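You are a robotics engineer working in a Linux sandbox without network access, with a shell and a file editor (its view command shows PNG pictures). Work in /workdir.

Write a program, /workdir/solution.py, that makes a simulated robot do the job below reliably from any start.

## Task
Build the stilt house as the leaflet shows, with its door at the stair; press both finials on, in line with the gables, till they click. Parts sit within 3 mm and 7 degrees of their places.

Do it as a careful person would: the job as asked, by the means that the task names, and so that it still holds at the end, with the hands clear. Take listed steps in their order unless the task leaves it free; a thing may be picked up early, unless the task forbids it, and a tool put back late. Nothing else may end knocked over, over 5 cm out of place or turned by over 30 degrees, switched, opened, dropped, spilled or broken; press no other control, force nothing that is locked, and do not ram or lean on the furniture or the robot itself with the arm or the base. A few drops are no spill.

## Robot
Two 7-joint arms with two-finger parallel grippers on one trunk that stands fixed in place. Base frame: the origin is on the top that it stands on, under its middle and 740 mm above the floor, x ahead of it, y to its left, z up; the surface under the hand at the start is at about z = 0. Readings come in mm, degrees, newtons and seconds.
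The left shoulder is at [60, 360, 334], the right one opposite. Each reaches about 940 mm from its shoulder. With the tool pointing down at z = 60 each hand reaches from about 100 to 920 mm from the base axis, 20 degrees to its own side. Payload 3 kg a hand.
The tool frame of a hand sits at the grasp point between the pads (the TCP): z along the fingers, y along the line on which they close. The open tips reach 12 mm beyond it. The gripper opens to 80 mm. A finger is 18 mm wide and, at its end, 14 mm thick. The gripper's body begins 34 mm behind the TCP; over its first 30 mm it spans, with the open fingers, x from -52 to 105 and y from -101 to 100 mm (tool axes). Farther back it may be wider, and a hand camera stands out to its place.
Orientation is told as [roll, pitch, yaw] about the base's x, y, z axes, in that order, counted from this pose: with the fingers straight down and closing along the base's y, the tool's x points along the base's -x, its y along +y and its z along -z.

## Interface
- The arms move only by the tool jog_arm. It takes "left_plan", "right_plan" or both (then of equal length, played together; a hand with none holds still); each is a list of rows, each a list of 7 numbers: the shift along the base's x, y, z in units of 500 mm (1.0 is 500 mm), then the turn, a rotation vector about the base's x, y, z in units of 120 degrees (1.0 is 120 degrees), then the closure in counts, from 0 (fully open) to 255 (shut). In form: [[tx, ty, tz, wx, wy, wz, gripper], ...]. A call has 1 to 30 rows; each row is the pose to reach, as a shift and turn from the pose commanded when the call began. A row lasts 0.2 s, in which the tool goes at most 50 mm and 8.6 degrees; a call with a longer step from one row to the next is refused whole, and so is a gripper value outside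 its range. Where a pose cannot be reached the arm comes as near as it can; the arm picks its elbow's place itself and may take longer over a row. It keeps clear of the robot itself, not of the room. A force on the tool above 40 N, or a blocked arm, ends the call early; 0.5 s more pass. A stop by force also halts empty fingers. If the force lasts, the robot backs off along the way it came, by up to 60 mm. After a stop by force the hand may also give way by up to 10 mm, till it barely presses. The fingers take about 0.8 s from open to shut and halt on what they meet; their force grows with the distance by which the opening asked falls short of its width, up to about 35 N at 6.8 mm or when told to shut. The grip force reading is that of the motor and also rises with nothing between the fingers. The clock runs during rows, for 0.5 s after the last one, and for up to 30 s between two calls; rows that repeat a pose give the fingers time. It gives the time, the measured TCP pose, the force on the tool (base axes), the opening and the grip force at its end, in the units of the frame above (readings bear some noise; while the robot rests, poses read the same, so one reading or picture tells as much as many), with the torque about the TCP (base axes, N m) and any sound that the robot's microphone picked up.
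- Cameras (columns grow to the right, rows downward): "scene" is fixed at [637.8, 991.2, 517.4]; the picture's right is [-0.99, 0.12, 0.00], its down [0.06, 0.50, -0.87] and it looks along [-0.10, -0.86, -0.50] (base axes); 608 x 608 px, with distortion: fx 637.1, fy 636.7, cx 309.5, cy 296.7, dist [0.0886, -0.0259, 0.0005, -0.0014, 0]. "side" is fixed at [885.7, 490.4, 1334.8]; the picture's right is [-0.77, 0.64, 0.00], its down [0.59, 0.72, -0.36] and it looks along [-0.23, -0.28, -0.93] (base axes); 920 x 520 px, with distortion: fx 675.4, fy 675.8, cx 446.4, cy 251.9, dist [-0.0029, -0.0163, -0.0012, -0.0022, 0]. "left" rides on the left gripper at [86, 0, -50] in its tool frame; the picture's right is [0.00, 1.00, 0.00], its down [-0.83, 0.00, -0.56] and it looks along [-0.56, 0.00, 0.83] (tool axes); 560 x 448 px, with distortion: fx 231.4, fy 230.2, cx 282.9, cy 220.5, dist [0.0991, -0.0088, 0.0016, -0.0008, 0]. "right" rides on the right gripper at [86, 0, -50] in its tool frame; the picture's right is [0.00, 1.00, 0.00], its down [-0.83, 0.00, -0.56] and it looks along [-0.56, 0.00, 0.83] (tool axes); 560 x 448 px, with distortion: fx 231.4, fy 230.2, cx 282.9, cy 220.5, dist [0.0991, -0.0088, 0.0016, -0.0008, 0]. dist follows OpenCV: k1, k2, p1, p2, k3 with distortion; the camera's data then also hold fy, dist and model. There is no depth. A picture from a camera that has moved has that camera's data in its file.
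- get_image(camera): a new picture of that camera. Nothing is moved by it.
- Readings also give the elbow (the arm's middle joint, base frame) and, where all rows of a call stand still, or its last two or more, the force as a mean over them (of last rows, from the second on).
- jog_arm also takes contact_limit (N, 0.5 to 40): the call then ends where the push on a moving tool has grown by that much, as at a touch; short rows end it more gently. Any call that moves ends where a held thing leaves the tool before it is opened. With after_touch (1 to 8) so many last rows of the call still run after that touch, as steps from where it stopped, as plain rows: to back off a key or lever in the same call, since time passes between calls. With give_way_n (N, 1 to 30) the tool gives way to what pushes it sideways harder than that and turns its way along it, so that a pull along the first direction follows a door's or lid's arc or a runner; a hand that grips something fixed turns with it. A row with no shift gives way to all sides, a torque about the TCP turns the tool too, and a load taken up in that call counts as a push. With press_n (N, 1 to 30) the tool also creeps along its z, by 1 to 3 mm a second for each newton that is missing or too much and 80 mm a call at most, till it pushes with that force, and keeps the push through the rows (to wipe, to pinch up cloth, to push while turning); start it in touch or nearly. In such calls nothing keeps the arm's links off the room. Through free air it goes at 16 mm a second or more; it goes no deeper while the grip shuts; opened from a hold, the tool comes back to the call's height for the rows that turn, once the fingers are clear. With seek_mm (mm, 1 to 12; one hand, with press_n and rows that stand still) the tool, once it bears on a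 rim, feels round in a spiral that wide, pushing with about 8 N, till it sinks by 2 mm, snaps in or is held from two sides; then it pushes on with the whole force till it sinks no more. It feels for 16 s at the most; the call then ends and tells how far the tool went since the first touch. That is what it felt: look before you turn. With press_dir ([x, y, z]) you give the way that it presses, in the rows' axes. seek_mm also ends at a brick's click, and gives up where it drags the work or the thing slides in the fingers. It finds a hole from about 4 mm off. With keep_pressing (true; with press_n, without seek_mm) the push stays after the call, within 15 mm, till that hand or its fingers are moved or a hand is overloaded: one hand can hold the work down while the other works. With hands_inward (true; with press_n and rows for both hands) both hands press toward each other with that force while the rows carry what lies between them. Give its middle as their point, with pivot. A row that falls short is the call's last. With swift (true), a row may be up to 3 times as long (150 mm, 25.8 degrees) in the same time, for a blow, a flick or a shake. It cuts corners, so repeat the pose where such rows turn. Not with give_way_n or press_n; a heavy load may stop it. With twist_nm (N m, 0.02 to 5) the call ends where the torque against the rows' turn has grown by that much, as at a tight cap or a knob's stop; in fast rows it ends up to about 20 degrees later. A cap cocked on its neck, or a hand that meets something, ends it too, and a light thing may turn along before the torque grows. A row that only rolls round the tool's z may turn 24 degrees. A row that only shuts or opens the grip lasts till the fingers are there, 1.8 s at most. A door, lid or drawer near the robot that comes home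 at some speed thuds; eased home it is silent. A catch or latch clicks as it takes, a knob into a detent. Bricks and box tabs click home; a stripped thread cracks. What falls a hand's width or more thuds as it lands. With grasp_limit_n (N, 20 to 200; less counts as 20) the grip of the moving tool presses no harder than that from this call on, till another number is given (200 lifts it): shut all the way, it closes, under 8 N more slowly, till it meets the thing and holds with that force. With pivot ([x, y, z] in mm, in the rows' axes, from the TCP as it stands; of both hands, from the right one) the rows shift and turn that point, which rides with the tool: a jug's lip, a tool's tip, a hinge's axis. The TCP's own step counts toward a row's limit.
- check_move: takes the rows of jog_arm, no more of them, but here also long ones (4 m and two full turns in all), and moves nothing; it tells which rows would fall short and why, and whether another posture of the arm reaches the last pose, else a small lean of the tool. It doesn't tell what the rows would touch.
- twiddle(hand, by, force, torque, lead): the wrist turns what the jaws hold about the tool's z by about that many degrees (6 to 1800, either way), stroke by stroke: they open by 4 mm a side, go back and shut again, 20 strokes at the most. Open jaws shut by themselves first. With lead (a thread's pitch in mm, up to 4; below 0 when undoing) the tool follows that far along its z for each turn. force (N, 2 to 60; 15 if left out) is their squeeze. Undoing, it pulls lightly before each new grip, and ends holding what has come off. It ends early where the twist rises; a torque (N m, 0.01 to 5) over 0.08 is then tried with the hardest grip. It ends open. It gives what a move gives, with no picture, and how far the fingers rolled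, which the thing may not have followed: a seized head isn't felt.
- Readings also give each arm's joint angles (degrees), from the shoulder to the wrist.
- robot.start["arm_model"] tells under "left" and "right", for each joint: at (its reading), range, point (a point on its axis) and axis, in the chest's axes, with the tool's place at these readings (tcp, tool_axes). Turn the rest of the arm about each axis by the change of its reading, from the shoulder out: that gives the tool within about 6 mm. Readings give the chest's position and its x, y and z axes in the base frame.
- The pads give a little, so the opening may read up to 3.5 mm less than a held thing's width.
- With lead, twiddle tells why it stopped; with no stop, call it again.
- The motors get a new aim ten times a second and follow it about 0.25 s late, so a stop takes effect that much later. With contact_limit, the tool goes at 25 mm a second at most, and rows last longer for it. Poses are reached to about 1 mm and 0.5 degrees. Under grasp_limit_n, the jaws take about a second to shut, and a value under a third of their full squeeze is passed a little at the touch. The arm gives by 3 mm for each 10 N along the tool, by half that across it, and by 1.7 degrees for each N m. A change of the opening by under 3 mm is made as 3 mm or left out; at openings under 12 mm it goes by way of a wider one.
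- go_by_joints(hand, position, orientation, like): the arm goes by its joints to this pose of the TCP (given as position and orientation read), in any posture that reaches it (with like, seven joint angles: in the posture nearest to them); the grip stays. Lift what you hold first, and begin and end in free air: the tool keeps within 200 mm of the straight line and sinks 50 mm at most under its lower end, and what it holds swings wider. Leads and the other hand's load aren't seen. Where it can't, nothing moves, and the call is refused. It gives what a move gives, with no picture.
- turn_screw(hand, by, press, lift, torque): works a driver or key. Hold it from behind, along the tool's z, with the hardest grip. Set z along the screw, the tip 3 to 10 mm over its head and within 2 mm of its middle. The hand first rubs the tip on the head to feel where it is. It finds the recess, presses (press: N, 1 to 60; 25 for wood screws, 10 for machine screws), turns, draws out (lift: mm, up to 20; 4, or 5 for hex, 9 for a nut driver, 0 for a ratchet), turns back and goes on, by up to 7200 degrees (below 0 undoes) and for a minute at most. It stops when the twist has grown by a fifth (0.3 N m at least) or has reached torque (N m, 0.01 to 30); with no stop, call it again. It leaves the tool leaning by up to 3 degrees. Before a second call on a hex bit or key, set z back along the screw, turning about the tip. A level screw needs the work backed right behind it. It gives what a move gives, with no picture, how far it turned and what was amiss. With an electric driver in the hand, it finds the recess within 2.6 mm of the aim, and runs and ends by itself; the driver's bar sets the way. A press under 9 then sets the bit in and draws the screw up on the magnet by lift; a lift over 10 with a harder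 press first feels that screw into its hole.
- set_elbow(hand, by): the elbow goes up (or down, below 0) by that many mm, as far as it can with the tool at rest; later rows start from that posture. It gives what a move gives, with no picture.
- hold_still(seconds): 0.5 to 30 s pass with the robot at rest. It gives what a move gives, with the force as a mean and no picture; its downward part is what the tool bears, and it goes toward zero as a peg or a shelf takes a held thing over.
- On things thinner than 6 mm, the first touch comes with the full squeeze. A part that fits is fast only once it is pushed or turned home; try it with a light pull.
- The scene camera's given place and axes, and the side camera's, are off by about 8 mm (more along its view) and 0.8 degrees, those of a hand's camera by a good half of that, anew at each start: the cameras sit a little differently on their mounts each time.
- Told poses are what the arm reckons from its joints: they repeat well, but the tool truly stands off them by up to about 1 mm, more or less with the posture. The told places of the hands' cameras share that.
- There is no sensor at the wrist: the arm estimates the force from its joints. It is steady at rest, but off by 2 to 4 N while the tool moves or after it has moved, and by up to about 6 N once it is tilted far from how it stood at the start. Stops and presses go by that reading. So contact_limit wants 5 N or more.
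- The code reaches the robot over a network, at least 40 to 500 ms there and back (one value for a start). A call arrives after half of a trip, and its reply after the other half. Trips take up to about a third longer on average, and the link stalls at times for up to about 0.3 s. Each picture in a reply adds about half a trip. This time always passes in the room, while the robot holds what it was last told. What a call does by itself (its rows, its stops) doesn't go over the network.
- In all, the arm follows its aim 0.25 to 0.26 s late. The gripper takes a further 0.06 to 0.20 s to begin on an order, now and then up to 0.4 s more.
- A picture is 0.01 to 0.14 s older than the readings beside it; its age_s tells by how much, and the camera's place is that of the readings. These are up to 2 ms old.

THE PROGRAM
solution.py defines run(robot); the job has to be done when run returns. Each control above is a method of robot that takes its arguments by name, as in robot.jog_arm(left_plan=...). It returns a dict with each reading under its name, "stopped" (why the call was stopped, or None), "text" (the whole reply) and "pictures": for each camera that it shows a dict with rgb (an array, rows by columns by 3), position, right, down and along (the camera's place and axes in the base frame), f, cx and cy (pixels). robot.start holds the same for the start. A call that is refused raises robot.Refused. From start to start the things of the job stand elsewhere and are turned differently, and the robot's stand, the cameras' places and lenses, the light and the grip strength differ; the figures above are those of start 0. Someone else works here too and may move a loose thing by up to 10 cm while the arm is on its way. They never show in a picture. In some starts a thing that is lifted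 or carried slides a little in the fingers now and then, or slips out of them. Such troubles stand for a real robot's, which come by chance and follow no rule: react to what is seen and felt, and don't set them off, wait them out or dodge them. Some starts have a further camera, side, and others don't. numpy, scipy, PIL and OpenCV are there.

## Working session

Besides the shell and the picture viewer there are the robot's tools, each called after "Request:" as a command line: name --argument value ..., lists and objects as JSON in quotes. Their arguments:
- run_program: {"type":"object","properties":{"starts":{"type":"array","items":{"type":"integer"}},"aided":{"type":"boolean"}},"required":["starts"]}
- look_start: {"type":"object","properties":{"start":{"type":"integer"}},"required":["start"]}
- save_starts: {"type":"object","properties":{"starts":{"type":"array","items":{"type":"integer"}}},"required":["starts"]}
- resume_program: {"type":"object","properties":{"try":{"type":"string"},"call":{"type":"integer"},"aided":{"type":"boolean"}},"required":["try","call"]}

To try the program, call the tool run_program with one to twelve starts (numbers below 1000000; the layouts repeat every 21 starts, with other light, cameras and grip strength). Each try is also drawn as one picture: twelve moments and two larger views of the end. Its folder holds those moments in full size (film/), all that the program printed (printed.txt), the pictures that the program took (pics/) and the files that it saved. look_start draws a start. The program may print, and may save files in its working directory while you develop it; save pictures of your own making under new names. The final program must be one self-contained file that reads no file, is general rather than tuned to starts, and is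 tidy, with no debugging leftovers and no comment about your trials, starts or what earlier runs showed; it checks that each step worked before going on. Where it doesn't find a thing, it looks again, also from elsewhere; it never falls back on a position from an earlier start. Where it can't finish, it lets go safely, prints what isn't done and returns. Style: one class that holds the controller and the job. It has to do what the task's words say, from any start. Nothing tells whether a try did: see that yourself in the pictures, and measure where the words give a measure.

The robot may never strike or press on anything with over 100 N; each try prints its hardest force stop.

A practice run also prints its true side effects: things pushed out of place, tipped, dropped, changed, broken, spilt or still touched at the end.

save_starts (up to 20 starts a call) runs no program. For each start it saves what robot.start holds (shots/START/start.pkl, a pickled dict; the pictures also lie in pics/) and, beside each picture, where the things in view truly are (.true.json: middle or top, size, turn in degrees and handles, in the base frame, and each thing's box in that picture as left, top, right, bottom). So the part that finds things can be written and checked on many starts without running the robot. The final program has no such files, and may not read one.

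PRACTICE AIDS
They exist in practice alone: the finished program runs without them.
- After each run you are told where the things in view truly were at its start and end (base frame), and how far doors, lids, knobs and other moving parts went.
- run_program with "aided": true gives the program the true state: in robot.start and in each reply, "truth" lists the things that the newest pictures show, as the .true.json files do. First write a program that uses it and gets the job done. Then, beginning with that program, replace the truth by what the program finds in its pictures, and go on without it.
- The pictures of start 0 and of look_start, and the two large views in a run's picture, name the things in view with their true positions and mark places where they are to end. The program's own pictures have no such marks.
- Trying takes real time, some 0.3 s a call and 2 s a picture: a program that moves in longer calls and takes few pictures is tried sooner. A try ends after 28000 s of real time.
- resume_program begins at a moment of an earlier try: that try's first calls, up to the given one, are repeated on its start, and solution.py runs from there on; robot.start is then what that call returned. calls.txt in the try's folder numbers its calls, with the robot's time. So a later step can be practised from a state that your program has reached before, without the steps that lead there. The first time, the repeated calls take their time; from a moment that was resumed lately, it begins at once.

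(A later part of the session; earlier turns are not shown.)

```bash
ps aux --sort=-%cpu | head -n 6 | cut -c1-160; cd /workdir/dev; tail -n 12 fake.py; export OMP_NUM_THREADS=1 OPENBLAS_NUM_THREADS=1; (time timeout 200 python fake.py 0) 2>&1 | cut -c1-400
```

```text
USER       PID %CPU %MEM    VSZ   RSS TTY      STAT START   TIME COMMAND
root      3378  0.4  0.0      0     0 ?        I    03:30   3:45 [kdamond.0]
root         1  0.4  0.3  68732 15080 ?        S<Ll 01:09   4:26 /process_api --firecracker-init --addr 0.0.0.0:2024 --max-ws-buffer-size 32768 --block-local-co
root       863  0.0  0.0   5568  1128 ?        Sl   01:10   0:12 line_io_tools/binary_backend --uid 1000 --gid 1000 --startup-timeout 60 --env {"AWS_CA_BUNDLE":
root        43  0.0  0.0      0     0 ?        SN   01:09   0:09 [khugepaged]
        if len(b.free_spots(arm.load))>=0: log[-1]+=' v%d/%d'%tuple(b.visible_edges(a.view,arm.load,b.things)[3].sum() for a in(arm,b.other(arm)))
        return lower(arm,goal,entry)
    b.lower=l
    pd=b.put_down
    def p(plan): pd(plan); log[-1]+=f' ASIDE'
    b.put_down=p
if __name__=='__main__':
    for s in map(int,sys.argv[1:]):
        b=layout(s); log=[]; faked(b,log); t0=time.time()
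        try: b.build(); b.clear_hands()
        except Exception as e: log.append('FAIL '+(str(e) if isinstance(e,RuntimeError) else traceback.format_exc()))
        print(s,f'{time.time()-t0:.0f}s {b.rowcount*.2:.0f}s r{b.resets} p{b.parks}','; '.join(l for l in log if not (l[:6] in('stil r','gabl r','floo l','roof l','wind r','door r') and ' g' not in l and '/0 ' not in l[-6:]+' ' and 'ASIDE' not in l)),flush=True)
0 45s 635s r26 p9 door r 0/0 c31 g8 v142/429; jar l 20/20 c32 g7 v164/65; stai l 50/50 c129 g4 v200/70; fini l 40/50 c93 v169/77; fini l 0/0 c2; fini l 20/20 c32 v240/44 ASIDE; fini l 20/70 c97 v212/82; fini l 0/0 c3

real	0m45.612s
user	0m45.058s
sys	0m0.097s
```

```bash
cd /workdir/dev; cat > ff.sh <<'EOF'
#!/bin/bash
cd /workdir/dev; export OMP_NUM_THREADS=1 OPENBLAS_NUM_THREADS=1
echo ${@:-$(seq 0 20)} | tr ' ' '\n' | xargs -P2 -n1 timeout 400 python fake.py 2>&1
EOF
./ff.sh > /tmp/ff.out; sort -n /tmp/ff.out | cut -c1-60; grep -c FAIL /tmp/ff.out
```

```text
Still running in the background as job /tmp/bash_jobs.1000/171b42ba0bee (pid 16093).
```

```bash
for i in $(seq 55); do [ -f /tmp/bash_jobs.1000/171b42ba0bee/rc ] && break; sleep 10; done; sort -n /tmp/ff.out | cut -c1-70; grep -c FAIL /tmp/ff.out
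```

```text
0 45s 635s r26 p9 door r 0/0 c31 g8 v142/429; jar l 20/20 c32 g7 v164/
Trying again: the left hand finds no way.
Trying again: the left hand finds no way.
Trying again: the left hand finds no way.
Trying again: the left hand finds no way.
Trying again: the left hand finds no way.
Trying again: the left hand finds no way.
Trying again: the left hand finds no way.
Trying again: the left hand finds no way.
Trying again: the left hand finds no way.
Trying again: the left hand finds no way.
Trying again: the left hand finds no way.
Trying again: the left hand finds no way.
Trying again: the left hand finds no way.
Trying again: the left hand finds no way.
Trying again: the left hand finds no way.
Trying again: the left hand finds no way.
Trying again: the left hand finds no way.
Trying again: the left hand finds no way.
Trying again: the left hand finds no way.
Trying again: the left hand finds no way.
Trying again: the left hand finds no way.
Trying again: the left hand finds no way.
Trying again: the left hand finds no way.
Trying again: the left hand finds no way.
Trying again: the left hand finds no way.
Trying again: the left hand finds no way.
Trying again: the left hand finds no way.
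Trying again: the left hand finds no way.
Trying again: the left hand finds no way.
Trying again: the left hand finds no way.
Trying again: the left hand finds no way.
Trying again: the left hand finds no way.
Trying again: the left hand finds no way.
Trying again: the left hand finds no way.
Trying again: the left hand finds no way.
Trying again: the left hand finds no way.
Trying again: the left hand finds no way.
Trying again: the left hand finds no way.
Trying again: the left hand finds no way.
Trying again: the left hand finds no way.
Trying again: the left hand finds no way.
Trying again: the left hand finds no way.
Trying again: the left hand finds no way.
Trying again: the left hand finds no way.
Trying again: the left hand finds no way.
Trying again: the left hand finds no way.
Trying again: the left hand finds no way.
Trying again: the left hand finds no way.
Trying again: the left hand finds no way.
Trying again: the left hand finds no way.
Trying again: the left hand finds no way.
Trying again: the left hand finds no way.
Trying again: the left hand finds no way.
Trying again: the left hand finds no way.
Trying again: the left hand finds no way.
Trying again: the left hand finds no way.
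Trying again: the left hand finds no way.
Trying again: the left hand finds no way.
Trying again: the left hand finds no way.
Trying again: the left hand finds no way.
Trying again: the left hand finds no way.
Trying again: the left hand finds no way.
Trying again: the left hand finds no way.
Trying again: the left hand finds no way.
Trying again: the left hand finds no way.
Trying again: the left hand finds no way.
Trying again: the left hand finds no way.
Trying again: the left hand finds no way.
Trying again: the left hand finds no way.
Trying again: the left hand finds no way.
Trying again: the left hand finds no way.
Trying again: the left hand finds no way.
Trying again: the left hand finds no way.
Trying again: the left hand finds no way.
Trying again: the left hand finds no way.
Trying again: the left hand finds no way.
Trying again: the left hand finds no way.
Trying again: the left hand finds no way.
Trying again: the left hand finds no way.
Trying again: the left hand finds no way.
Trying again: the left hand finds no way.
Trying again: the left hand finds no way.
Trying again: the left hand finds no way.
Trying again: the left hand finds no way.
Trying again: the left hand finds no way.
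Trying again: the left hand finds no way.
Trying again: the left hand finds no way.
Trying again: the left hand finds no way.
Trying again: the left hand finds no way.
Trying again: the left hand finds no way.
Trying again: the left hand finds no way.
Trying again: the left hand finds no way.
Trying again: the left hand finds no way.
Trying again: the left hand finds no way.
Trying again: the left hand finds no way.
Trying again: the left hand finds no way.
Trying again: the left hand finds no way.
Trying again: the left hand finds no way.
Trying again: the left hand finds no way.
Trying again: the left hand finds no way.
Trying again: the left hand finds no way.
Trying again: the left hand finds no way.
Trying again: the left hand finds no way.
Trying again: the left hand finds no way.
Trying again: the left hand finds no way.
Trying again: the left hand finds no way.
Trying again: the left hand finds no way.
Trying again: the left hand finds no way.
Trying again: the left hand finds no way.
Trying again: the left hand finds no way.
Trying again: the left hand finds no way.
Trying again: the left hand finds no way.
Trying again: the left hand finds no way.
Trying again: the left hand finds no way.
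Trying again: the left hand finds no way.
Trying again: the left hand finds no way.
Trying again: the left hand finds no way.
Trying again: the left hand finds no way.
Trying again: the left hand finds no way.
Trying again: the left hand finds no way.
Trying again: the left hand finds no way.
Trying again: the left hand finds no way.
Trying again: the left hand finds no way.
Trying again: the left hand finds no way.
Trying again: the left hand finds no way.
Trying again: the left hand finds no way.
Trying again: the left hand finds no way.
Trying again: the left hand finds no way.
Trying again: the left hand finds no way.
Trying again: the left hand finds no way.
Trying again: the left hand finds no way.
Trying again: the left hand finds no way.
Trying again: the left hand finds no way.
Trying again: the left hand finds no way.
Trying again: the left hand finds no way.
Trying again: the left hand finds no way.
Trying again: the left hand finds no way.
Trying again: the left hand finds no way.
Trying again: the left hand finds no way.
Trying again: the left hand finds no way.
Trying again: the left hand finds no way.
Trying again: the left hand finds no way.
Trying again: the left hand finds no way.
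Trying again: the left hand finds no way.
Trying again: the left hand finds no way.
Trying again: the left hand finds no way.
Trying again: the left hand finds no way.
Trying again: the left hand finds no way.
Trying again: the left hand finds no way.
Trying again: the left hand finds no way.
Trying again: the right hand finds no way.
Trying again: the right hand finds no way.
Trying again: the right hand finds no way.
Trying again: the right hand finds no way.
Trying again: the right hand finds no way.
Trying again: there is no room for the door wall.
Trying again: there is no room for the door wall.
Trying again: there is no room for the door wall.
Trying again: there is no room for the door wall.
Trying again: there is no room for the door wall.
Trying again: there is no room for the door wall.
Trying again: there is no room for the door wall.
Trying again: there is no room for the door wall.
Trying again: there is no room for the door wall.
Trying again: there is no room for the door wall.
Trying again: there is no room for the door wall.
Trying again: there is no room for the door wall.
Trying again: there is no room for the door wall.
Trying again: there is no room for the door wall.
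Trying again: there is no room for the door wall.
Trying again: there is no room for the door wall.
Trying again: there is no room for the door wall.
1 56s 268s r12 p8 door r 0/0 c23 g8; FAIL there is no room for the doo
2 40s 589s r25 p8 door r 0/0 c31 g8 v142/426; jar l 20/20 c37 g7 v151/
3 244s 341s r13 p62 wind l 0/0 c31 g6 v141/357; door l 0/0 c21 g8 v141
4 291s 363s r14 p62 wind l 10/10 c33 v120/395; door l 0/0 c27 g8 v141/
5 277s 396s r10 p67 door r 0/0 c21 g8 v141/443; gabl r 0/0 c20 v115/11
6 43s 599s r29 p9 door r 0/0 c29 g8 v142/442; jar l 20/20 c62 g4 v211/
7 256s 395s r17 p66 wind l 10/10 c35 v120/414; door r 0/0 c25 g8 v145/
8 59s 684s r35 p14 door r 0/0 c28 g8 v141/392; gabl l 0/0 c19 v115/221
9 64s 626s r27 p15 door r 0/0 c25 g8 v141/389; gabl l 0/0 c18 v115/0 A
10 138s 935s r48 p32 wind l 10/10 c33 v120/409; door r 0/0 c26 g8 v104
11 133s 850s r38 p30 wind l 10/10 c33 v120/380; door r 0/0 c26 g8 v145
12 57s 688s r31 p15 door r 0/0 c28 g8 v140/392; gabl l 0/0 c18 v115/21
13 244s 362s r12 p65 door r 0/0 c26 g8 v142/430; gabl l 0/0 c18; FAIL 
14 39s 624s r29 p9 wind l 10/10 c33 v121/352; door l 0/0 c26 g8 v141/4
15 85s 716s r33 p18 wind l 10/10 c35 g8 v120/385; door r 0/0 c24 g8 v1
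16 50s 693s r31 p10 door l 0/0 c27 g8 v141/424; jar l 30/30 c64 g5 v14
17 39s 596s r26 p5 door r 0/0 c29 g8 v104/436; jar l 20/20 c32 g7 v164
18 135s 879s r40 p32 wind l 10/10 c35 g8 v121/378; door r 0/0 c24 g8 v
19 263s 341s r12 p65 wind l 10/10 c26 v120/402; door l 0/0 c19 g8 v141
20 246s 322s r5 p63 door r 0/0 c25 g8 v141/425; gabl l 0/0 c19; FAIL t
8
```

```bash
cd /workdir/dev; cat > /tmp/e3.py <<'EOF'
from ed import *
method('p7','route','''
    def routes(self, ends, heights, tries):
        """The outcomes of so many tries to join two stances by porches at these heights."""
        porches = [[[]] + list(self.porches(end, heights)) for end in ends]
        way = functools.cache(lambda end, k: self.leg(ends[end], porches[end][k], self.gap))
        pairs = itertools.product(*(range(len(each)) for each in porches))
        pairs = sorted(pairs, key=lambda pair: max(pair) + 2 * abs(pair[0] - pair[1]))
        usable = ((way(0, out), way(1, back)) for out, back in pairs if way(0, out) and way(1, back))
        return itertools.starmap(self.crossing, itertools.islice(usable, tries))

    def route(self, arm, goal):
        """A clear way to a stance, as legs of stances with a change of posture between; or None.

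        A part is carried low if that can be done.
        """
        ends = (arm, self.changed(arm, tool=goal.tool, joints=goal.joints))
        if self.gap(ends[1]) < 8:
            return None
        low = self.routes(ends, self.LOW_PORCH_HEIGHTS, 8 * bool(arm.load))
        return next(filter(None, itertools.chain(low, self.routes(ends, self.PORCH_HEIGHTS, 25))), None)
''')
sub('p7','def porches(self, stance, heights=PORCH_HEIGHTS):','def porches(self, stance, heights):')
sub('p8','for corners in self.porches(stance))','for corners in self.porches(stance, self.PORCH_HEIGHTS))')
EOF
PYTHONPATH=. python /tmp/e3.py; ./build.sh dev ""; sed -i 's/fake.py 2>&1/fake.py 2>\&1 | grep --line-buffered -v "^Trying"/' ff.sh; timeout 500 ./ff.sh 1 3 4 5 7 13 19 20 > /tmp/ff.out; sort -n /tmp/ff.out | cut -c1-50; grep -c FAIL /tmp/ff.out
```

```text
1 42s 630s r30 p7 door r 0/0 c23 g8 v142/427; gabl
3 35s 585s r25 p6 wind l 0/0 c31 g6 v141/357; door
4 36s 590s r28 p3 wind l 10/10 c33 v120/395; door 
5 32s 558s r23 p3 door r 0/0 c21 g8 v141/443; jar 
7 39s 632s r27 p8 wind l 10/10 c35 v120/414; door 
13 42s 606s r24 p5 door r 0/0 c26 g8 v142/430; gab
19 46s 637s r22 p8 wind l 10/10 c26 v120/402; door
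20 32s 601s r24 p7 door r 0/0 c25 g8 v141/425; gab
0
```

```bash
cd /workdir/dev; timeout 570 ./ff.sh 10 11 18 15 0 2 6 8 9 12 14 16 17 > /tmp/ff2.out; sort -n /tmp/ff2.out | cut -c1-50; grep -c FAIL /tmp/ff2.out; wc -l < /tmp/ff2.out
```

```text
0 40s 588s r21 p5 door r 0/0 c31 g8 v142/429; jar 
2 28s 523s r19 p2 door r 0/0 c31 g8 v142/426; jar 
6 30s 542s r24 p3 door r 0/0 c29 g8 v142/442; jar 
8 42s 619s r29 p5 door r 0/0 c28 g8 v141/438; gabl
9 36s 577s r22 p7 door r 0/0 c25 g8 v141/389; gabl
10 50s 702s r28 p7 wind l 10/10 c33 v120/409; door
11 40s 622s r24 p3 wind l 10/10 c33 v120/380; door
12 41s 639s r29 p6 door r 0/0 c28 g8 v140/392; gab
14 32s 580s r23 p4 wind l 10/10 c33 v121/352; door
15 39s 594s r25 p6 wind l 10/10 c35 g8 v120/385; d
16 35s 616s r26 p2 door l 0/0 c27 g8 v141/424; jar
17 37s 590s r27 p3 door r 0/0 c29 g8 v104/436; jar
18 47s 631s r23 p5 wind l 10/10 c35 g8 v121/378; d
0
13
```

Request:
run_program --starts '[196,197,198,199,200,201,202,203,204,205,206,207]'

```text
start 196: the program ran to its end; ended at 939 s after 453 calls; force stops 0; side effects: none; picture: runs/043_start196/film.png
truly, at the start (base frame, mm): garden board middle [494.0, 94.0, 9.0], turned 63.0 degrees; stilt middle [592.0, -245.0, 42.0], turned 90.0 degrees; stilt middle [544.0, -245.0, 42.0], turned 90.0 degrees; stilt middle [496.0, -245.0, 42.0], turned 90.0 degrees; stilt middle [448.0, -245.0, 42.0], turned 90.0 degrees; house floor middle [645.0, 379.0, 18.0], turned -86.0 degrees; window wall middle [558.0, -110.0, 37.0], turned 90.0 degrees; door wall middle [613.0, -110.0, 37.0], turned 90.0 degrees; gable middle [503.0, -110.0, 58.0], turned 90.0 degrees; gable middle [448.0, -110.0, 58.0], turned 90.0 degrees; tiled stair middle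 [635.0, 511.0, 29.0], turned -115.0 degrees; model jar middle [667.0, 185.0, 17.0], turned -29.0 degrees; house roof middle [489.0, 322.0, 45.0], turned 92.0 degrees; crossed finial middle [511.0, 567.0, 8.0], turned -172.0 degrees; crossed finial middle [526.0, 475.0, 8.0], turned -149.0 degrees
truly, at the end (base frame, mm): garden board middle [494.0, 95.0, 9.0], turned 62.0 degrees; stilt middle [435.0, 76.0, 42.0], turned 62.0 degrees; stilt middle [476.0, 154.0, 41.0], turned 62.0 degrees; stilt middle [472.0, 57.0, 41.0], turned -118.0 degrees; stilt middle [513.0, 135.0, 42.0], turned -117.0 degrees; house floor middle [474.0, 105.0, 84.0], turned 63.0 degrees; window wall middle [443.0, 122.0, 95.0], turned 63.0 degrees; door wall middle [506.0, 89.0, 95.0], turned 63.0 degrees; gable middle [447.0, 52.0, 116.0], turned -27.0 degrees; gable middle [501.0, 158.0, 116.0], turned 153.0 degrees; tiled stair middle [541.0, 70.0, 42.0], turned 63.0 degrees; model jar middle [571.0, 108.0, 30.0], turned 164.0 degrees; house roof middle [474.0, 105.0, 151.0], turned -117.0 degrees; crossed finial middle [500.0, 156.0, 205.0], turned 62.0 degrees; crossed finial middle [448.0, 55.0, 205.0], turned -118.0 degrees
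Trying again: the jar is not where it was.
END clock 939 cpu 112 real 1492 calls 453
MISHAPS [('jar', 1)] OPEN []

start 197: the program ran to its end; ended at 845 s after 440 calls; force stops 0; side effects: none; picture: runs/043_start197/film.png
truly, at the start (base frame, mm): garden board middle [581.0, 100.0, 9.0], turned -127.0 degrees; stilt middle [592.0, -245.0, 42.0], turned 90.0 degrees; stilt middle [544.0, -245.0, 42.0], turned 90.0 degrees; stilt middle [496.0, -245.0, 42.0], turned 90.0 degrees; stilt middle [448.0, -245.0, 42.0], turned 90.0 degrees; house floor middle [317.0, 461.0, 18.0], turned 9.0 degrees; window wall middle [558.0, -110.0, 37.0], turned 90.0 degrees; door wall middle [613.0, -110.0, 37.0], turned 90.0 degrees; gable middle [503.0, -110.0, 58.0], turned 90.0 degrees; gable middle [448.0, -110.0, 58.0], turned 90.0 degrees; tiled stair middle [514.0, 536.0, 29.0], turned -136.0 degrees; model jar middle [377.0, 144.0, 17.0], turned -135.0 degrees; house roof middle [445.0, 323.0, 45.0], turned -176.0 degrees; crossed finial middle [657.0, 489.0, 8.0], turned 13.0 degrees; crossed finial middle [279.0, 351.0, 8.0], turned 109.0 degrees
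truly, at the end (base frame, mm): garden board middle [584.0, 100.0, 9.0], turned -126.0 degrees; stilt middle [645.0, 109.0, 42.0], turned 54.0 degrees; stilt middle [593.0, 38.0, 41.0], turned 54.0 degrees; stilt middle [611.0, 134.0, 42.0], turned 54.0 degrees; stilt middle [559.0, 63.0, 42.0], turned 54.0 degrees; house floor middle [602.0, 87.0, 84.0], turned 54.0 degrees; window wall middle [631.0, 65.0, 95.0], turned 53.0 degrees; door wall middle [574.0, 108.0, 95.0], turned 54.0 degrees; gable middle [637.0, 134.0, 116.0], turned 144.0 degrees; gable middle [567.0, 39.0, 116.0], turned -36.0 degrees; tiled stair middle [540.0, 132.0, 42.0], turned -126.0 degrees; model jar middle [506.0, 99.0, 30.0], turned -60.0 degrees; house roof middle [602.0, 86.0, 151.0], turned -126.0 degrees; crossed finial middle [636.0, 132.0, 205.0], turned 54.0 degrees; crossed finial middle [568.0, 40.0, 205.0], turned -126.0 degrees
END clock 845 cpu 102 real 1393 calls 440
MISHAPS [] OPEN []

start 198: the program ran to its end; ended at 1164 s after 527 calls; force stops 0; side effects: none; picture: runs/043_start198/film.png
truly, at the start (base frame, mm): garden board middle [598.0, 88.0, 9.0], turned 96.0 degrees; stilt middle [592.0, -245.0, 42.0], turned 90.0 degrees; stilt middle [544.0, -245.0, 42.0], turned 90.0 degrees; stilt middle [496.0, -245.0, 42.0], turned 90.0 degrees; stilt middle [448.0, -245.0, 42.0], turned 90.0 degrees; house floor middle [610.0, 314.0, 18.0], turned 100.0 degrees; window wall middle [558.0, -110.0, 37.0], turned 90.0 degrees; door wall middle [613.0, -110.0, 37.0], turned 90.0 degrees; gable middle [503.0, -110.0, 58.0], turned 90.0 degrees; gable middle [448.0, -110.0, 58.0], turned 90.0 degrees; tiled stair middle [636.0, 434.0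, 29.0], turned -66.0 degrees; model jar middle [432.0, 256.0, 17.0], turned -46.0 degrees; house roof middle [401.0, 414.0, 45.0], turned 176.0 degrees; crossed finial middle [558.0, 496.0, 8.0], turned -91.0 degrees; crossed finial middle [519.0, 399.0, 8.0], turned 92.0 degrees; leaflet middle [220.0, 77.0, 133.0], turned 77.0 degrees
truly, at the end (base frame, mm): garden board middle [598.0, 89.0, 9.0], turned 97.0 degrees; stilt middle [560.0, 40.0, 42.0], turned 97.0 degrees; stilt middle [550.0, 128.0, 41.0], turned -84.0 degrees; stilt middle [602.0, 45.0, 42.0], turned -84.0 degrees; stilt middle [591.0, 133.0, 42.0], turned -83.0 degrees; house floor middle [575.0, 87.0, 84.0], turned 97.0 degrees; window wall middle [540.0, 83.0, 95.0], turned 97.0 degrees; door wall middle [610.0, 91.0, 95.0], turned 97.0 degrees; gable middle [583.0, 28.0, 116.0], turned 7.0 degrees; gable middle [568.0, 146.0, 116.0], turned -173.0 degrees; tiled stair middle [651.0, 95.0, 42.0], turned 96.0 degrees; model jar middle [655.0, 143.0, 30.0], turned -67.0 degrees; house roof middle [576.0, 87.0, 151.0], turned 97.0 degrees; crossed finial middle [583.0, 30.0, 205.0], turned 97.0 degrees; crossed finial middle [569.0, 143.0, 205.0], turned 97.0 degrees
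Trying again: the door wall is not seen in its seat.
Trying again: the door wall is not felt where it was seen.
END clock 1164 cpu 128 real 1888 calls 527
MISHAPS [('door wall', 2)] OPEN []

start 199: the program ran to its end; ended at 858 s after 464 calls; force stops 0; side effects: none; picture: runs/043_start199/film.png
truly, at the start (base frame, mm): garden board middle [504.0, 81.0, 9.0], turned -6.0 degrees; stilt middle [542.0, -245.0, 42.0], turned 90.0 degrees; stilt middle [494.0, -245.0, 42.0], turned 90.0 degrees; stilt middle [446.0, -245.0, 42.0], turned 90.0 degrees; stilt middle [398.0, -245.0, 42.0], turned 90.0 degrees; house floor middle [618.0, 364.0, 18.0], turned -66.0 degrees; window wall middle [508.0, -110.0, 37.0], turned 90.0 degrees; door wall middle [563.0, -110.0, 37.0], turned 90.0 degrees; gable middle [453.0, -110.0, 58.0], turned 90.0 degrees; gable middle [398.0, -110.0, 58.0], turned 90.0 degrees; tiled stair middle [514.0, 526.0, 29.0], turned -100.0 degrees; model jar middle [304.0, 561.0, 17.0], turned 26.0 degrees; house roof middle [436.0, 314.0, 45.0], turned 90.0 degrees; crossed finial middle [250.0, 318.0, 8.0], turned 12.0 degrees; crossed finial middle [339.0, 406.0, 8.0], turned 176.0 degrees; leaflet middle [230.0, 62.0, 133.0], turned 94.0 degrees
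truly, at the end (base frame, mm): garden board middle [505.0, 82.0, 9.0], turned -6.0 degrees; stilt middle [465.0, 131.0, 42.0], turned 84.0 degrees; stilt middle [553.0, 121.0, 41.0], turned 84.0 degrees; stilt middle [461.0, 89.0, 42.0], turned -6.0 degrees; stilt middle [549.0, 80.0, 42.0], turned 174.0 degrees; house floor middle [507.0, 106.0, 84.0], turned -6.0 degrees; window wall middle [510.0, 141.0, 95.0], turned 174.0 degrees; door wall middle [503.0, 70.0, 95.0], turned 174.0 degrees; gable middle [447.0, 112.0, 116.0], turned 84.0 degrees; gable middle [566.0, 99.0, 116.0], turned 84.0 degrees; tiled stair middle [499.0, 30.0, 42.0], turned -6.0 degrees; model jar middle [545.0, 15.0, 30.0], turned -176.0 degrees; house roof middle [508.0, 105.0, 151.0], turned 174.0 degrees; crossed finial middle [565.0, 99.0, 205.0], turned -6.0 degrees; crossed finial middle [451.0, 111.0, 205.0], turned 174.0 degrees
END clock 858 cpu 111 real 1369 calls 464
MISHAPS [] OPEN []

start 200: the program ran to its end; ended at 958 s after 480 calls; force stops 0; side effects: none; picture: runs/043_start200/film.png
truly, at the start (base frame, mm): garden board middle [476.0, 79.0, 9.0], turned 4.0 degrees; stilt middle [592.0, -245.0, 42.0], turned 90.0 degrees; stilt middle [544.0, -245.0, 42.0], turned 90.0 degrees; stilt middle [496.0, -245.0, 42.0], turned 90.0 degrees; stilt middle [448.0, -245.0, 42.0], turned 90.0 degrees; house floor middle [665.0, 294.0, 18.0], turned 105.0 degrees; window wall middle [558.0, -110.0, 37.0], turned 90.0 degrees; door wall middle [613.0, -110.0, 37.0], turned 90.0 degrees; gable middle [503.0, -110.0, 58.0], turned 90.0 degrees; gable middle [448.0, -110.0, 58.0], turned 90.0 degrees; tiled stair middle [328.0, 483.0, 29.0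], turned -100.0 degrees; model jar middle [527.0, 483.0, 17.0], turned 164.0 degrees; house roof middle [464.0, 322.0, 45.0], turned 118.0 degrees; crossed finial middle [613.0, 546.0, 8.0], turned 166.0 degrees; crossed finial middle [499.0, 558.0, 8.0], turned 85.0 degrees; leaflet middle [260.0, 173.0, 133.0], turned 91.0 degrees
truly, at the end (base frame, mm): garden board middle [478.0, 81.0, 9.0], turned 4.0 degrees; stilt middle [431.0, 122.0, 42.0], turned 94.0 degrees; stilt middle [519.0, 129.0, 41.0], turned 94.0 degrees; stilt middle [434.0, 80.0, 42.0], turned -176.0 degrees; stilt middle [522.0, 86.0, 42.0], turned -176.0 degrees; house floor middle [476.0, 104.0, 84.0], turned -176.0 degrees; window wall middle [474.0, 140.0, 95.0], turned -176.0 degrees; door wall middle [479.0, 69.0, 95.0], turned 4.0 degrees; gable middle [417.0, 100.0, 116.0], turned 94.0 degrees; gable middle [535.0, 108.0, 116.0], turned 94.0 degrees; tiled stair middle [482.0, 28.0, 42.0], turned 4.0 degrees; model jar middle [529.0, 23.0, 30.0], turned -69.0 degrees; house roof middle [477.0, 104.0, 151.0], turned -176.0 degrees; crossed finial middle [420.0, 101.0, 205.0], turned 3.0 degrees; crossed finial middle [534.0, 108.0, 205.0], turned 3.0 degrees; leaflet middle [260.0, 173.0, 133.0], turned 91.0 degrees
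Trying again: the jar has slid too far in the fingers.
END clock 958 cpu 125 real 1557 calls 480
MISHAPS [('jar', 1)] OPEN []

start 201: the program ran to its end; ended at 862 s after 456 calls; force stops 0; side effects: none; picture: runs/043_start201/film.png
truly, at the start (base frame, mm): garden board middle [561.0, 109.0, 9.0], turned -83.0 degrees; stilt middle [592.0, -245.0, 42.0], turned 90.0 degrees; stilt middle [544.0, -245.0, 42.0], turned 90.0 degrees; stilt middle [496.0, -245.0, 42.0], turned 90.0 degrees; stilt middle [448.0, -245.0, 42.0], turned 90.0 degrees; house floor middle [649.0, 366.0, 18.0], turned -20.0 degrees; window wall middle [558.0, -110.0, 37.0], turned 90.0 degrees; door wall middle [613.0, -110.0, 37.0], turned 90.0 degrees; gable middle [503.0, -110.0, 58.0], turned 90.0 degrees; gable middle [448.0, -110.0, 58.0], turned 90.0 degrees; tiled stair middle [673.0, 578.0, 29.0], turned -141.0 degrees; model jar middle [547.0, 533.0, 17.0], turned -144.0 degrees; house roof middle [464.0, 315.0, 45.0], turned 89.0 degrees; crossed finial middle [260.0, 481.0, 8.0], turned -63.0 degrees; crossed finial middle [329.0, 377.0, 8.0], turned -157.0 degrees; leaflet middle [207.0, 31.0, 133.0], turned 97.0 degrees
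truly, at the end (base frame, mm): garden board middle [563.0, 111.0, 9.0], turned -83.0 degrees; stilt middle [601.0, 160.0, 41.0], turned 97.0 degrees; stilt middle [612.0, 73.0, 42.0], turned -83.0 degrees; stilt middle [560.0, 155.0, 42.0], turned -83.0 degrees; stilt middle [571.0, 67.0, 42.0], turned 97.0 degrees; house floor middle [586.0, 114.0, 84.0], turned -83.0 degrees; window wall middle [622.0, 118.0, 95.0], turned 97.0 degrees; door wall middle [551.0, 110.0, 95.0], turned 97.0 degrees; gable middle [579.0, 173.0, 116.0], turned -173.0 degrees; gable middle [593.0, 55.0, 116.0], turned 7.0 degrees; tiled stair middle [510.0, 104.0, 42.0], turned -83.0 degrees; model jar middle [508.0, 56.0, 30.0], turned -140.0 degrees; house roof middle [586.0, 114.0, 151.0], turned -83.0 degrees; crossed finial middle [580.0, 170.0, 205.0], turned 97.0 degrees; crossed finial middle [593.0, 57.0, 205.0], turned -84.0 degrees
Trying again: the stair has slid too far in the fingers.
END clock 862 cpu 108 real 1461 calls 456
MISHAPS [('stair', 1)] OPEN []

start 202: the program ran to its end; ended at 852 s after 452 calls; force stops 0; side effects: none; picture: runs/043_start202/film.png
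truly, at the start (base frame, mm): garden board middle [511.0, 95.0, 9.0], turned 88.0 degrees; stilt middle [592.0, -245.0, 42.0], turned 90.0 degrees; stilt middle [544.0, -245.0, 42.0], turned 90.0 degrees; stilt middle [496.0, -245.0, 42.0], turned 90.0 degrees; stilt middle [448.0, -245.0, 42.0], turned 90.0 degrees; house floor middle [664.0, 320.0, 18.0], turned 142.0 degrees; window wall middle [558.0, -110.0, 37.0], turned 90.0 degrees; door wall middle [613.0, -110.0, 37.0], turned 90.0 degrees; gable middle [503.0, -110.0, 58.0], turned 90.0 degrees; gable middle [448.0, -110.0, 58.0], turned 90.0 degrees; tiled stair middle [691.0, 532.0, 29.0], turned 42.0 degrees; model jar middle [392.0, 469.0, 17.0], turned 106.0 degrees; house roof middle [472.0, 334.0, 45.0], turned -133.0 degrees; crossed finial middle [249.0, 334.0, 8.0], turned 151.0 degrees; crossed finial middle [447.0, 477.0, 8.0], turned 53.0 degrees; leaflet middle [237.0, 69.0, 133.0], turned 91.0 degrees
truly, at the end (base frame, mm): garden board middle [513.0, 95.0, 9.0], turned 88.0 degrees; stilt middle [468.0, 52.0, 41.0], turned 88.0 degrees; stilt middle [471.0, 141.0, 42.0], turned 87.0 degrees; stilt middle [510.0, 51.0, 42.0], turned -92.0 degrees; stilt middle [513.0, 139.0, 41.0], turned -92.0 degrees; house floor middle [491.0, 96.0, 84.0], turned 88.0 degrees; window wall middle [455.0, 97.0, 95.0], turned 88.0 degrees; door wall middle [526.0, 95.0, 95.0], turned 88.0 degrees; gable middle [489.0, 36.0, 116.0], turned -2.0 degrees; gable middle [493.0, 156.0, 116.0], turned 178.0 degrees; tiled stair middle [567.0, 92.0, 42.0], turned 88.0 degrees; model jar middle [578.0, 139.0, 30.0], turned -65.0 degrees; house roof middle [491.0, 97.0, 151.0], turned 88.0 degrees; crossed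 finial middle [493.0, 154.0, 205.0], turned 88.0 degrees; crossed finial middle [489.0, 40.0, 205.0], turned -93.0 degrees
END clock 852 cpu 113 real 1408 calls 452
MISHAPS [] OPEN []

start 203: the program ran to its end; ended at 818 s after 425 calls; force stops 0; side effects: none; picture: runs/043_start203/film.png
truly, at the start (base frame, mm): garden board middle [634.0, 82.0, 9.0], turned 3.0 degrees; stilt middle [592.0, -245.0, 42.0], turned 90.0 degrees; stilt middle [544.0, -245.0, 42.0], turned 90.0 degrees; stilt middle [496.0, -245.0, 42.0], turned 90.0 degrees; stilt middle [448.0, -245.0, 42.0], turned 90.0 degrees; house floor middle [630.0, 421.0, 18.0], turned 31.0 degrees; window wall middle [558.0, -110.0, 37.0], turned 90.0 degrees; door wall middle [613.0, -110.0, 37.0], turned 90.0 degrees; gable middle [503.0, -110.0, 58.0], turned 90.0 degrees; gable middle [448.0, -110.0, 58.0], turned 90.0 degrees; tiled stair middle [286.0, 453.0, 29.0], turned 15.0 degrees; model jar middle [632.0, 225.0, 17.0], turned -90.0 degrees; house roof middle [460.0, 315.0, 45.0], turned 87.0 degrees; crossed finial middle [486.0, 136.0, 8.0], turned 171.0 degrees; crossed finial middle [302.0, 376.0, 8.0], turned 39.0 degrees
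truly, at the end (base frame, mm): garden board middle [635.0, 83.0, 9.0], turned 3.0 degrees; stilt middle [589.0, 125.0, 42.0], turned 93.0 degrees; stilt middle [676.0, 129.0, 42.0], turned -87.0 degrees; stilt middle [591.0, 83.0, 42.0], turned 3.0 degrees; stilt middle [678.0, 87.0, 41.0], turned -177.0 degrees; house floor middle [634.0, 105.0, 84.0], turned 2.0 degrees; window wall middle [632.0, 141.0, 95.0], turned -177.0 degrees; door wall middle [635.0, 70.0, 95.0], turned -178.0 degrees; gable middle [574.0, 103.0, 116.0], turned 92.0 degrees; gable middle [693.0, 108.0, 116.0], turned 92.0 degrees; tiled stair middle [637.0, 29.0, 42.0], turned 3.0 degrees; model jar middle [685.0, 23.0, 30.0], turned 108.0 degrees; house roof middle [634.0, 105.0, 151.0], turned 2.0 degrees; crossed finial middle [577.0, 103.0, 205.0], turned -177.0 degrees; crossed finial middle [691.0, 107.0, 205.0], turned 2.0 degrees
END clock 818 cpu 96 real 1340 calls 425
MISHAPS [] OPEN []

start 204: the program ran to its end; ended at 847 s after 434 calls; force stops 0; side effects: none; picture: runs/043_start204/film.png
truly, at the start (base frame, mm): garden board middle [551.0, 65.0, 9.0], turned 6.0 degrees; stilt middle [592.0, -245.0, 42.0], turned 90.0 degrees; stilt middle [544.0, -245.0, 42.0], turned 90.0 degrees; stilt middle [496.0, -245.0, 42.0], turned 90.0 degrees; stilt middle [448.0, -245.0, 42.0], turned 90.0 degrees; house floor middle [656.0, 509.0, 18.0], turned -84.0 degrees; window wall middle [558.0, -110.0, 37.0], turned 90.0 degrees; door wall middle [613.0, -110.0, 37.0], turned 90.0 degrees; gable middle [503.0, -110.0, 58.0], turned 90.0 degrees; gable middle [448.0, -110.0, 58.0], turned 90.0 degrees; tiled stair middle [713.0, 342.0, 29.0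], turned 80.0 degrees; model jar middle [283.0, 291.0, 17.0], turned -135.0 degrees; house roof middle [574.0, 317.0, 45.0], turned 87.0 degrees; crossed finial middle [411.0, 478.0, 8.0], turned 3.0 degrees; crossed finial middle [234.0, 442.0, 8.0], turned -28.0 degrees; leaflet middle [246.0, -2.0, 133.0], turned 86.0 degrees
truly, at the end (base frame, mm): garden board middle [554.0, 67.0, 9.0], turned 5.0 degrees; stilt middle [506.0, 106.0, 42.0], turned -84.0 degrees; stilt middle [594.0, 115.0, 41.0], turned 95.0 degrees; stilt middle [510.0, 64.0, 41.0], turned -175.0 degrees; stilt middle [598.0, 73.0, 42.0], turned -175.0 degrees; house floor middle [552.0, 90.0, 84.0], turned 6.0 degrees; window wall middle [548.0, 125.0, 95.0], turned -174.0 degrees; door wall middle [556.0, 54.0, 95.0], turned 6.0 degrees; gable middle [493.0, 83.0, 116.0], turned 97.0 degrees; gable middle [610.0, 96.0, 116.0], turned 96.0 degrees; tiled stair middle [559.0, 13.0, 42.0], turned 5.0 degrees; model jar middle [606.0, 9.0, 30.0], turned 125.0 degrees; house roof middle [553.0, 90.0, 151.0], turned 6.0 degrees; crossed finial middle [496.0, 83.0, 205.0], turned -175.0 degrees; crossed finial middle [610.0, 96.0, 205.0], turned 6.0 degrees
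END clock 847 cpu 106 real 1450 calls 434
MISHAPS [] OPEN []

start 205: the program ran to its end; ended at 848 s after 446 calls; force stops 0; side effects: none; picture: runs/043_start205/film.png
truly, at the start (base frame, mm): garden board middle [523.0, 101.0, 9.0], turned -170.0 degrees; stilt middle [592.0, -245.0, 42.0], turned 90.0 degrees; stilt middle [544.0, -245.0, 42.0], turned 90.0 degrees; stilt middle [496.0, -245.0, 42.0], turned 90.0 degrees; stilt middle [448.0, -245.0, 42.0], turned 90.0 degrees; house floor middle [646.0, 444.0, 18.0], turned 126.0 degrees; window wall middle [558.0, -110.0, 37.0], turned 90.0 degrees; door wall middle [613.0, -110.0, 37.0], turned 90.0 degrees; gable middle [503.0, -110.0, 58.0], turned 90.0 degrees; gable middle [448.0, -110.0, 58.0], turned 90.0 degrees; tiled stair middle [518.0, 477.0, 29.0], turned -134.0 degrees; model jar middle [452.0, 537.0, 17.0], turned -107.0 degrees; house roof middle [461.0, 349.0, 45.0], turned 89.0 degrees; crossed finial middle [305.0, 371.0, 8.0], turned -137.0 degrees; crossed finial middle [632.0, 265.0, 8.0], turned 71.0 degrees; leaflet middle [274.0, 113.0, 133.0], turned 89.0 degrees
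truly, at the end (base frame, mm): garden board middle [524.0, 101.0, 9.0], turned -171.0 degrees; stilt middle [575.0, 65.0, 41.0], turned -80.0 degrees; stilt middle [488.0, 50.0, 42.0], turned 99.0 degrees; stilt middle [568.0, 107.0, 42.0], turned -171.0 degrees; stilt middle [481.0, 92.0, 41.0], turned -170.0 degrees; house floor middle [528.0, 79.0, 84.0], turned -170.0 degrees; window wall middle [534.0, 44.0, 95.0], turned 10.0 degrees; door wall middle [522.0, 113.0, 95.0], turned -170.0 degrees; gable middle [587.0, 89.0, 116.0], turned 100.0 degrees; gable middle [469.0, 68.0, 116.0], turned 100.0 degrees; tiled stair middle [515.0, 154.0, 42.0], turned -170.0 degrees; model jar middle [468.0, 155.0, 30.0], turned -129.0 degrees; house roof middle [529.0, 79.0, 151.0], turned 10.0 degrees; crossed finial middle [473.0, 69.0, 205.0], turned -170.0 degrees; crossed finial middle [585.0, 88.0, 205.0], turned 9.0 degrees; leaflet middle [274.0, 113.0, 133.0], turned 89.0 degrees
END clock 848 cpu 103 real 1360 calls 446
MISHAPS [] OPEN []

start 206: the program ran to its end; ended at 831 s after 439 calls; force stops 0; side effects: none; picture: runs/043_start206/film.png
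truly, at the start (base frame, mm): garden board middle [619.0, 81.0, 9.0], turned 165.0 degrees; stilt middle [592.0, -245.0, 42.0], turned 90.0 degrees; stilt middle [544.0, -245.0, 42.0], turned 90.0 degrees; stilt middle [496.0, -245.0, 42.0], turned 90.0 degrees; stilt middle [448.0, -245.0, 42.0], turned 90.0 degrees; house floor middle [616.0, 313.0, 18.0], turned -168.0 degrees; window wall middle [558.0, -110.0, 37.0], turned 90.0 degrees; door wall middle [613.0, -110.0, 37.0], turned 90.0 degrees; gable middle [503.0, -110.0, 58.0], turned 90.0 degrees; gable middle [448.0, -110.0, 58.0], turned 90.0 degrees; tiled stair middle [420.0, 472.0, 29.0], turned -96.0 degrees; model jar middle [527.0, 510.0, 17.0], turned 175.0 degrees; house roof middle [433.0, 312.0, 45.0], turned -61.0 degrees; crossed finial middle [588.0, 428.0, 8.0], turned 48.0 degrees; crossed finial middle [429.0, 119.0, 8.0], turned -87.0 degrees
truly, at the end (base frame, mm): garden board middle [621.0, 83.0, 9.0], turned 165.0 degrees; stilt middle [653.0, 29.0, 42.0], turned -105.0 degrees; stilt middle [568.0, 52.0, 42.0], turned -105.0 degrees; stilt middle [664.0, 70.0, 41.0], turned 165.0 degrees; stilt middle [579.0, 92.0, 42.0], turned 165.0 degrees; house floor middle [616.0, 61.0, 84.0], turned 165.0 degrees; window wall middle [608.0, 27.0, 95.0], turned 165.0 degrees; door wall middle [625.0, 95.0, 95.0], turned -15.0 degrees; gable middle [674.0, 46.0, 116.0], turned 75.0 degrees; gable middle [559.0, 76.0, 116.0], turned 75.0 degrees; tiled stair middle [636.0, 135.0, 42.0], turned 165.0 degrees; model jar middle [592.0, 155.0, 30.0], turned 86.0 degrees; house roof middle [617.0, 61.0, 151.0], turned -15.0 degrees; crossed finial middle [672.0, 47.0, 205.0], turned -16.0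 degrees; crossed finial middle [562.0, 76.0, 205.0], turned 165.0 degrees
END clock 831 cpu 98 real 1340 calls 439
MISHAPS [] OPEN []

start 207: the program ran to its end; ended at 1050 s after 492 calls; force stops 1, the hardest at 40 N; side effects: none; picture: runs/043_start207/film.png
truly, at the start (base frame, mm): garden board middle [486.0, 65.0, 9.0], turned 3.0 degrees; stilt middle [592.0, -245.0, 42.0], turned 90.0 degrees; stilt middle [544.0, -245.0, 42.0], turned 90.0 degrees; stilt middle [496.0, -245.0, 42.0], turned 90.0 degrees; stilt middle [448.0, -245.0, 42.0], turned 90.0 degrees; house floor middle [541.0, 288.0, 18.0], turned -34.0 degrees; window wall middle [558.0, -110.0, 37.0], turned 90.0 degrees; door wall middle [613.0, -110.0, 37.0], turned 90.0 degrees; gable middle [503.0, -110.0, 58.0], turned 90.0 degrees; gable middle [448.0, -110.0, 58.0], turned 90.0 degrees; tiled stair middle [482.0, 536.0, 29.0], turned -102.0 degrees; model jar middle [407.0, 294.0, 17.0], turned 41.0 degrees; house roof middle [624.0, 500.0, 45.0], turned -65.0 degrees; crossed finial middle [337.0, 382.0, 8.0], turned -103.0 degrees; crossed finial middle [260.0, 453.0, 8.0], turned -148.0 degrees; leaflet middle [265.0, 40.0, 133.0], turned 91.0 degrees
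truly, at the end (base frame, mm): garden board middle [487.0, 65.0, 9.0], turned 3.0 degrees; stilt middle [440.0, 107.0, 42.0], turned -87.0 degrees; stilt middle [528.0, 112.0, 41.0], turned 93.0 degrees; stilt middle [443.0, 65.0, 42.0], turned -177.0 degrees; stilt middle [531.0, 70.0, 42.0], turned 93.0 degrees; house floor middle [486.0, 89.0, 84.0], turned 3.0 degrees; window wall middle [484.0, 124.0, 95.0], turned -177.0 degrees; door wall middle [487.0, 53.0, 95.0], turned 3.0 degrees; gable middle [426.0, 86.0, 116.0], turned 93.0 degrees; gable middle [545.0, 92.0, 116.0], turned 93.0 degrees; tiled stair middle [489.0, 12.0, 42.0], turned 3.0 degrees; model jar middle [537.0, 6.0, 30.0], turned -112.0 degrees; house roof middle [487.0, 89.0, 151.0], turned 3.0 degrees; crossed finial middle [430.0, 86.0, 205.0], turned -177.0 degrees; crossed finial middle [544.0, 92.0, 205.0], turned 3.0 degrees
Trying again: the stilt is not felt where it was seen.
END clock 1050 cpu 124 real 1563 calls 492
MISHAPS [('stilt', 1)] OPEN []
```

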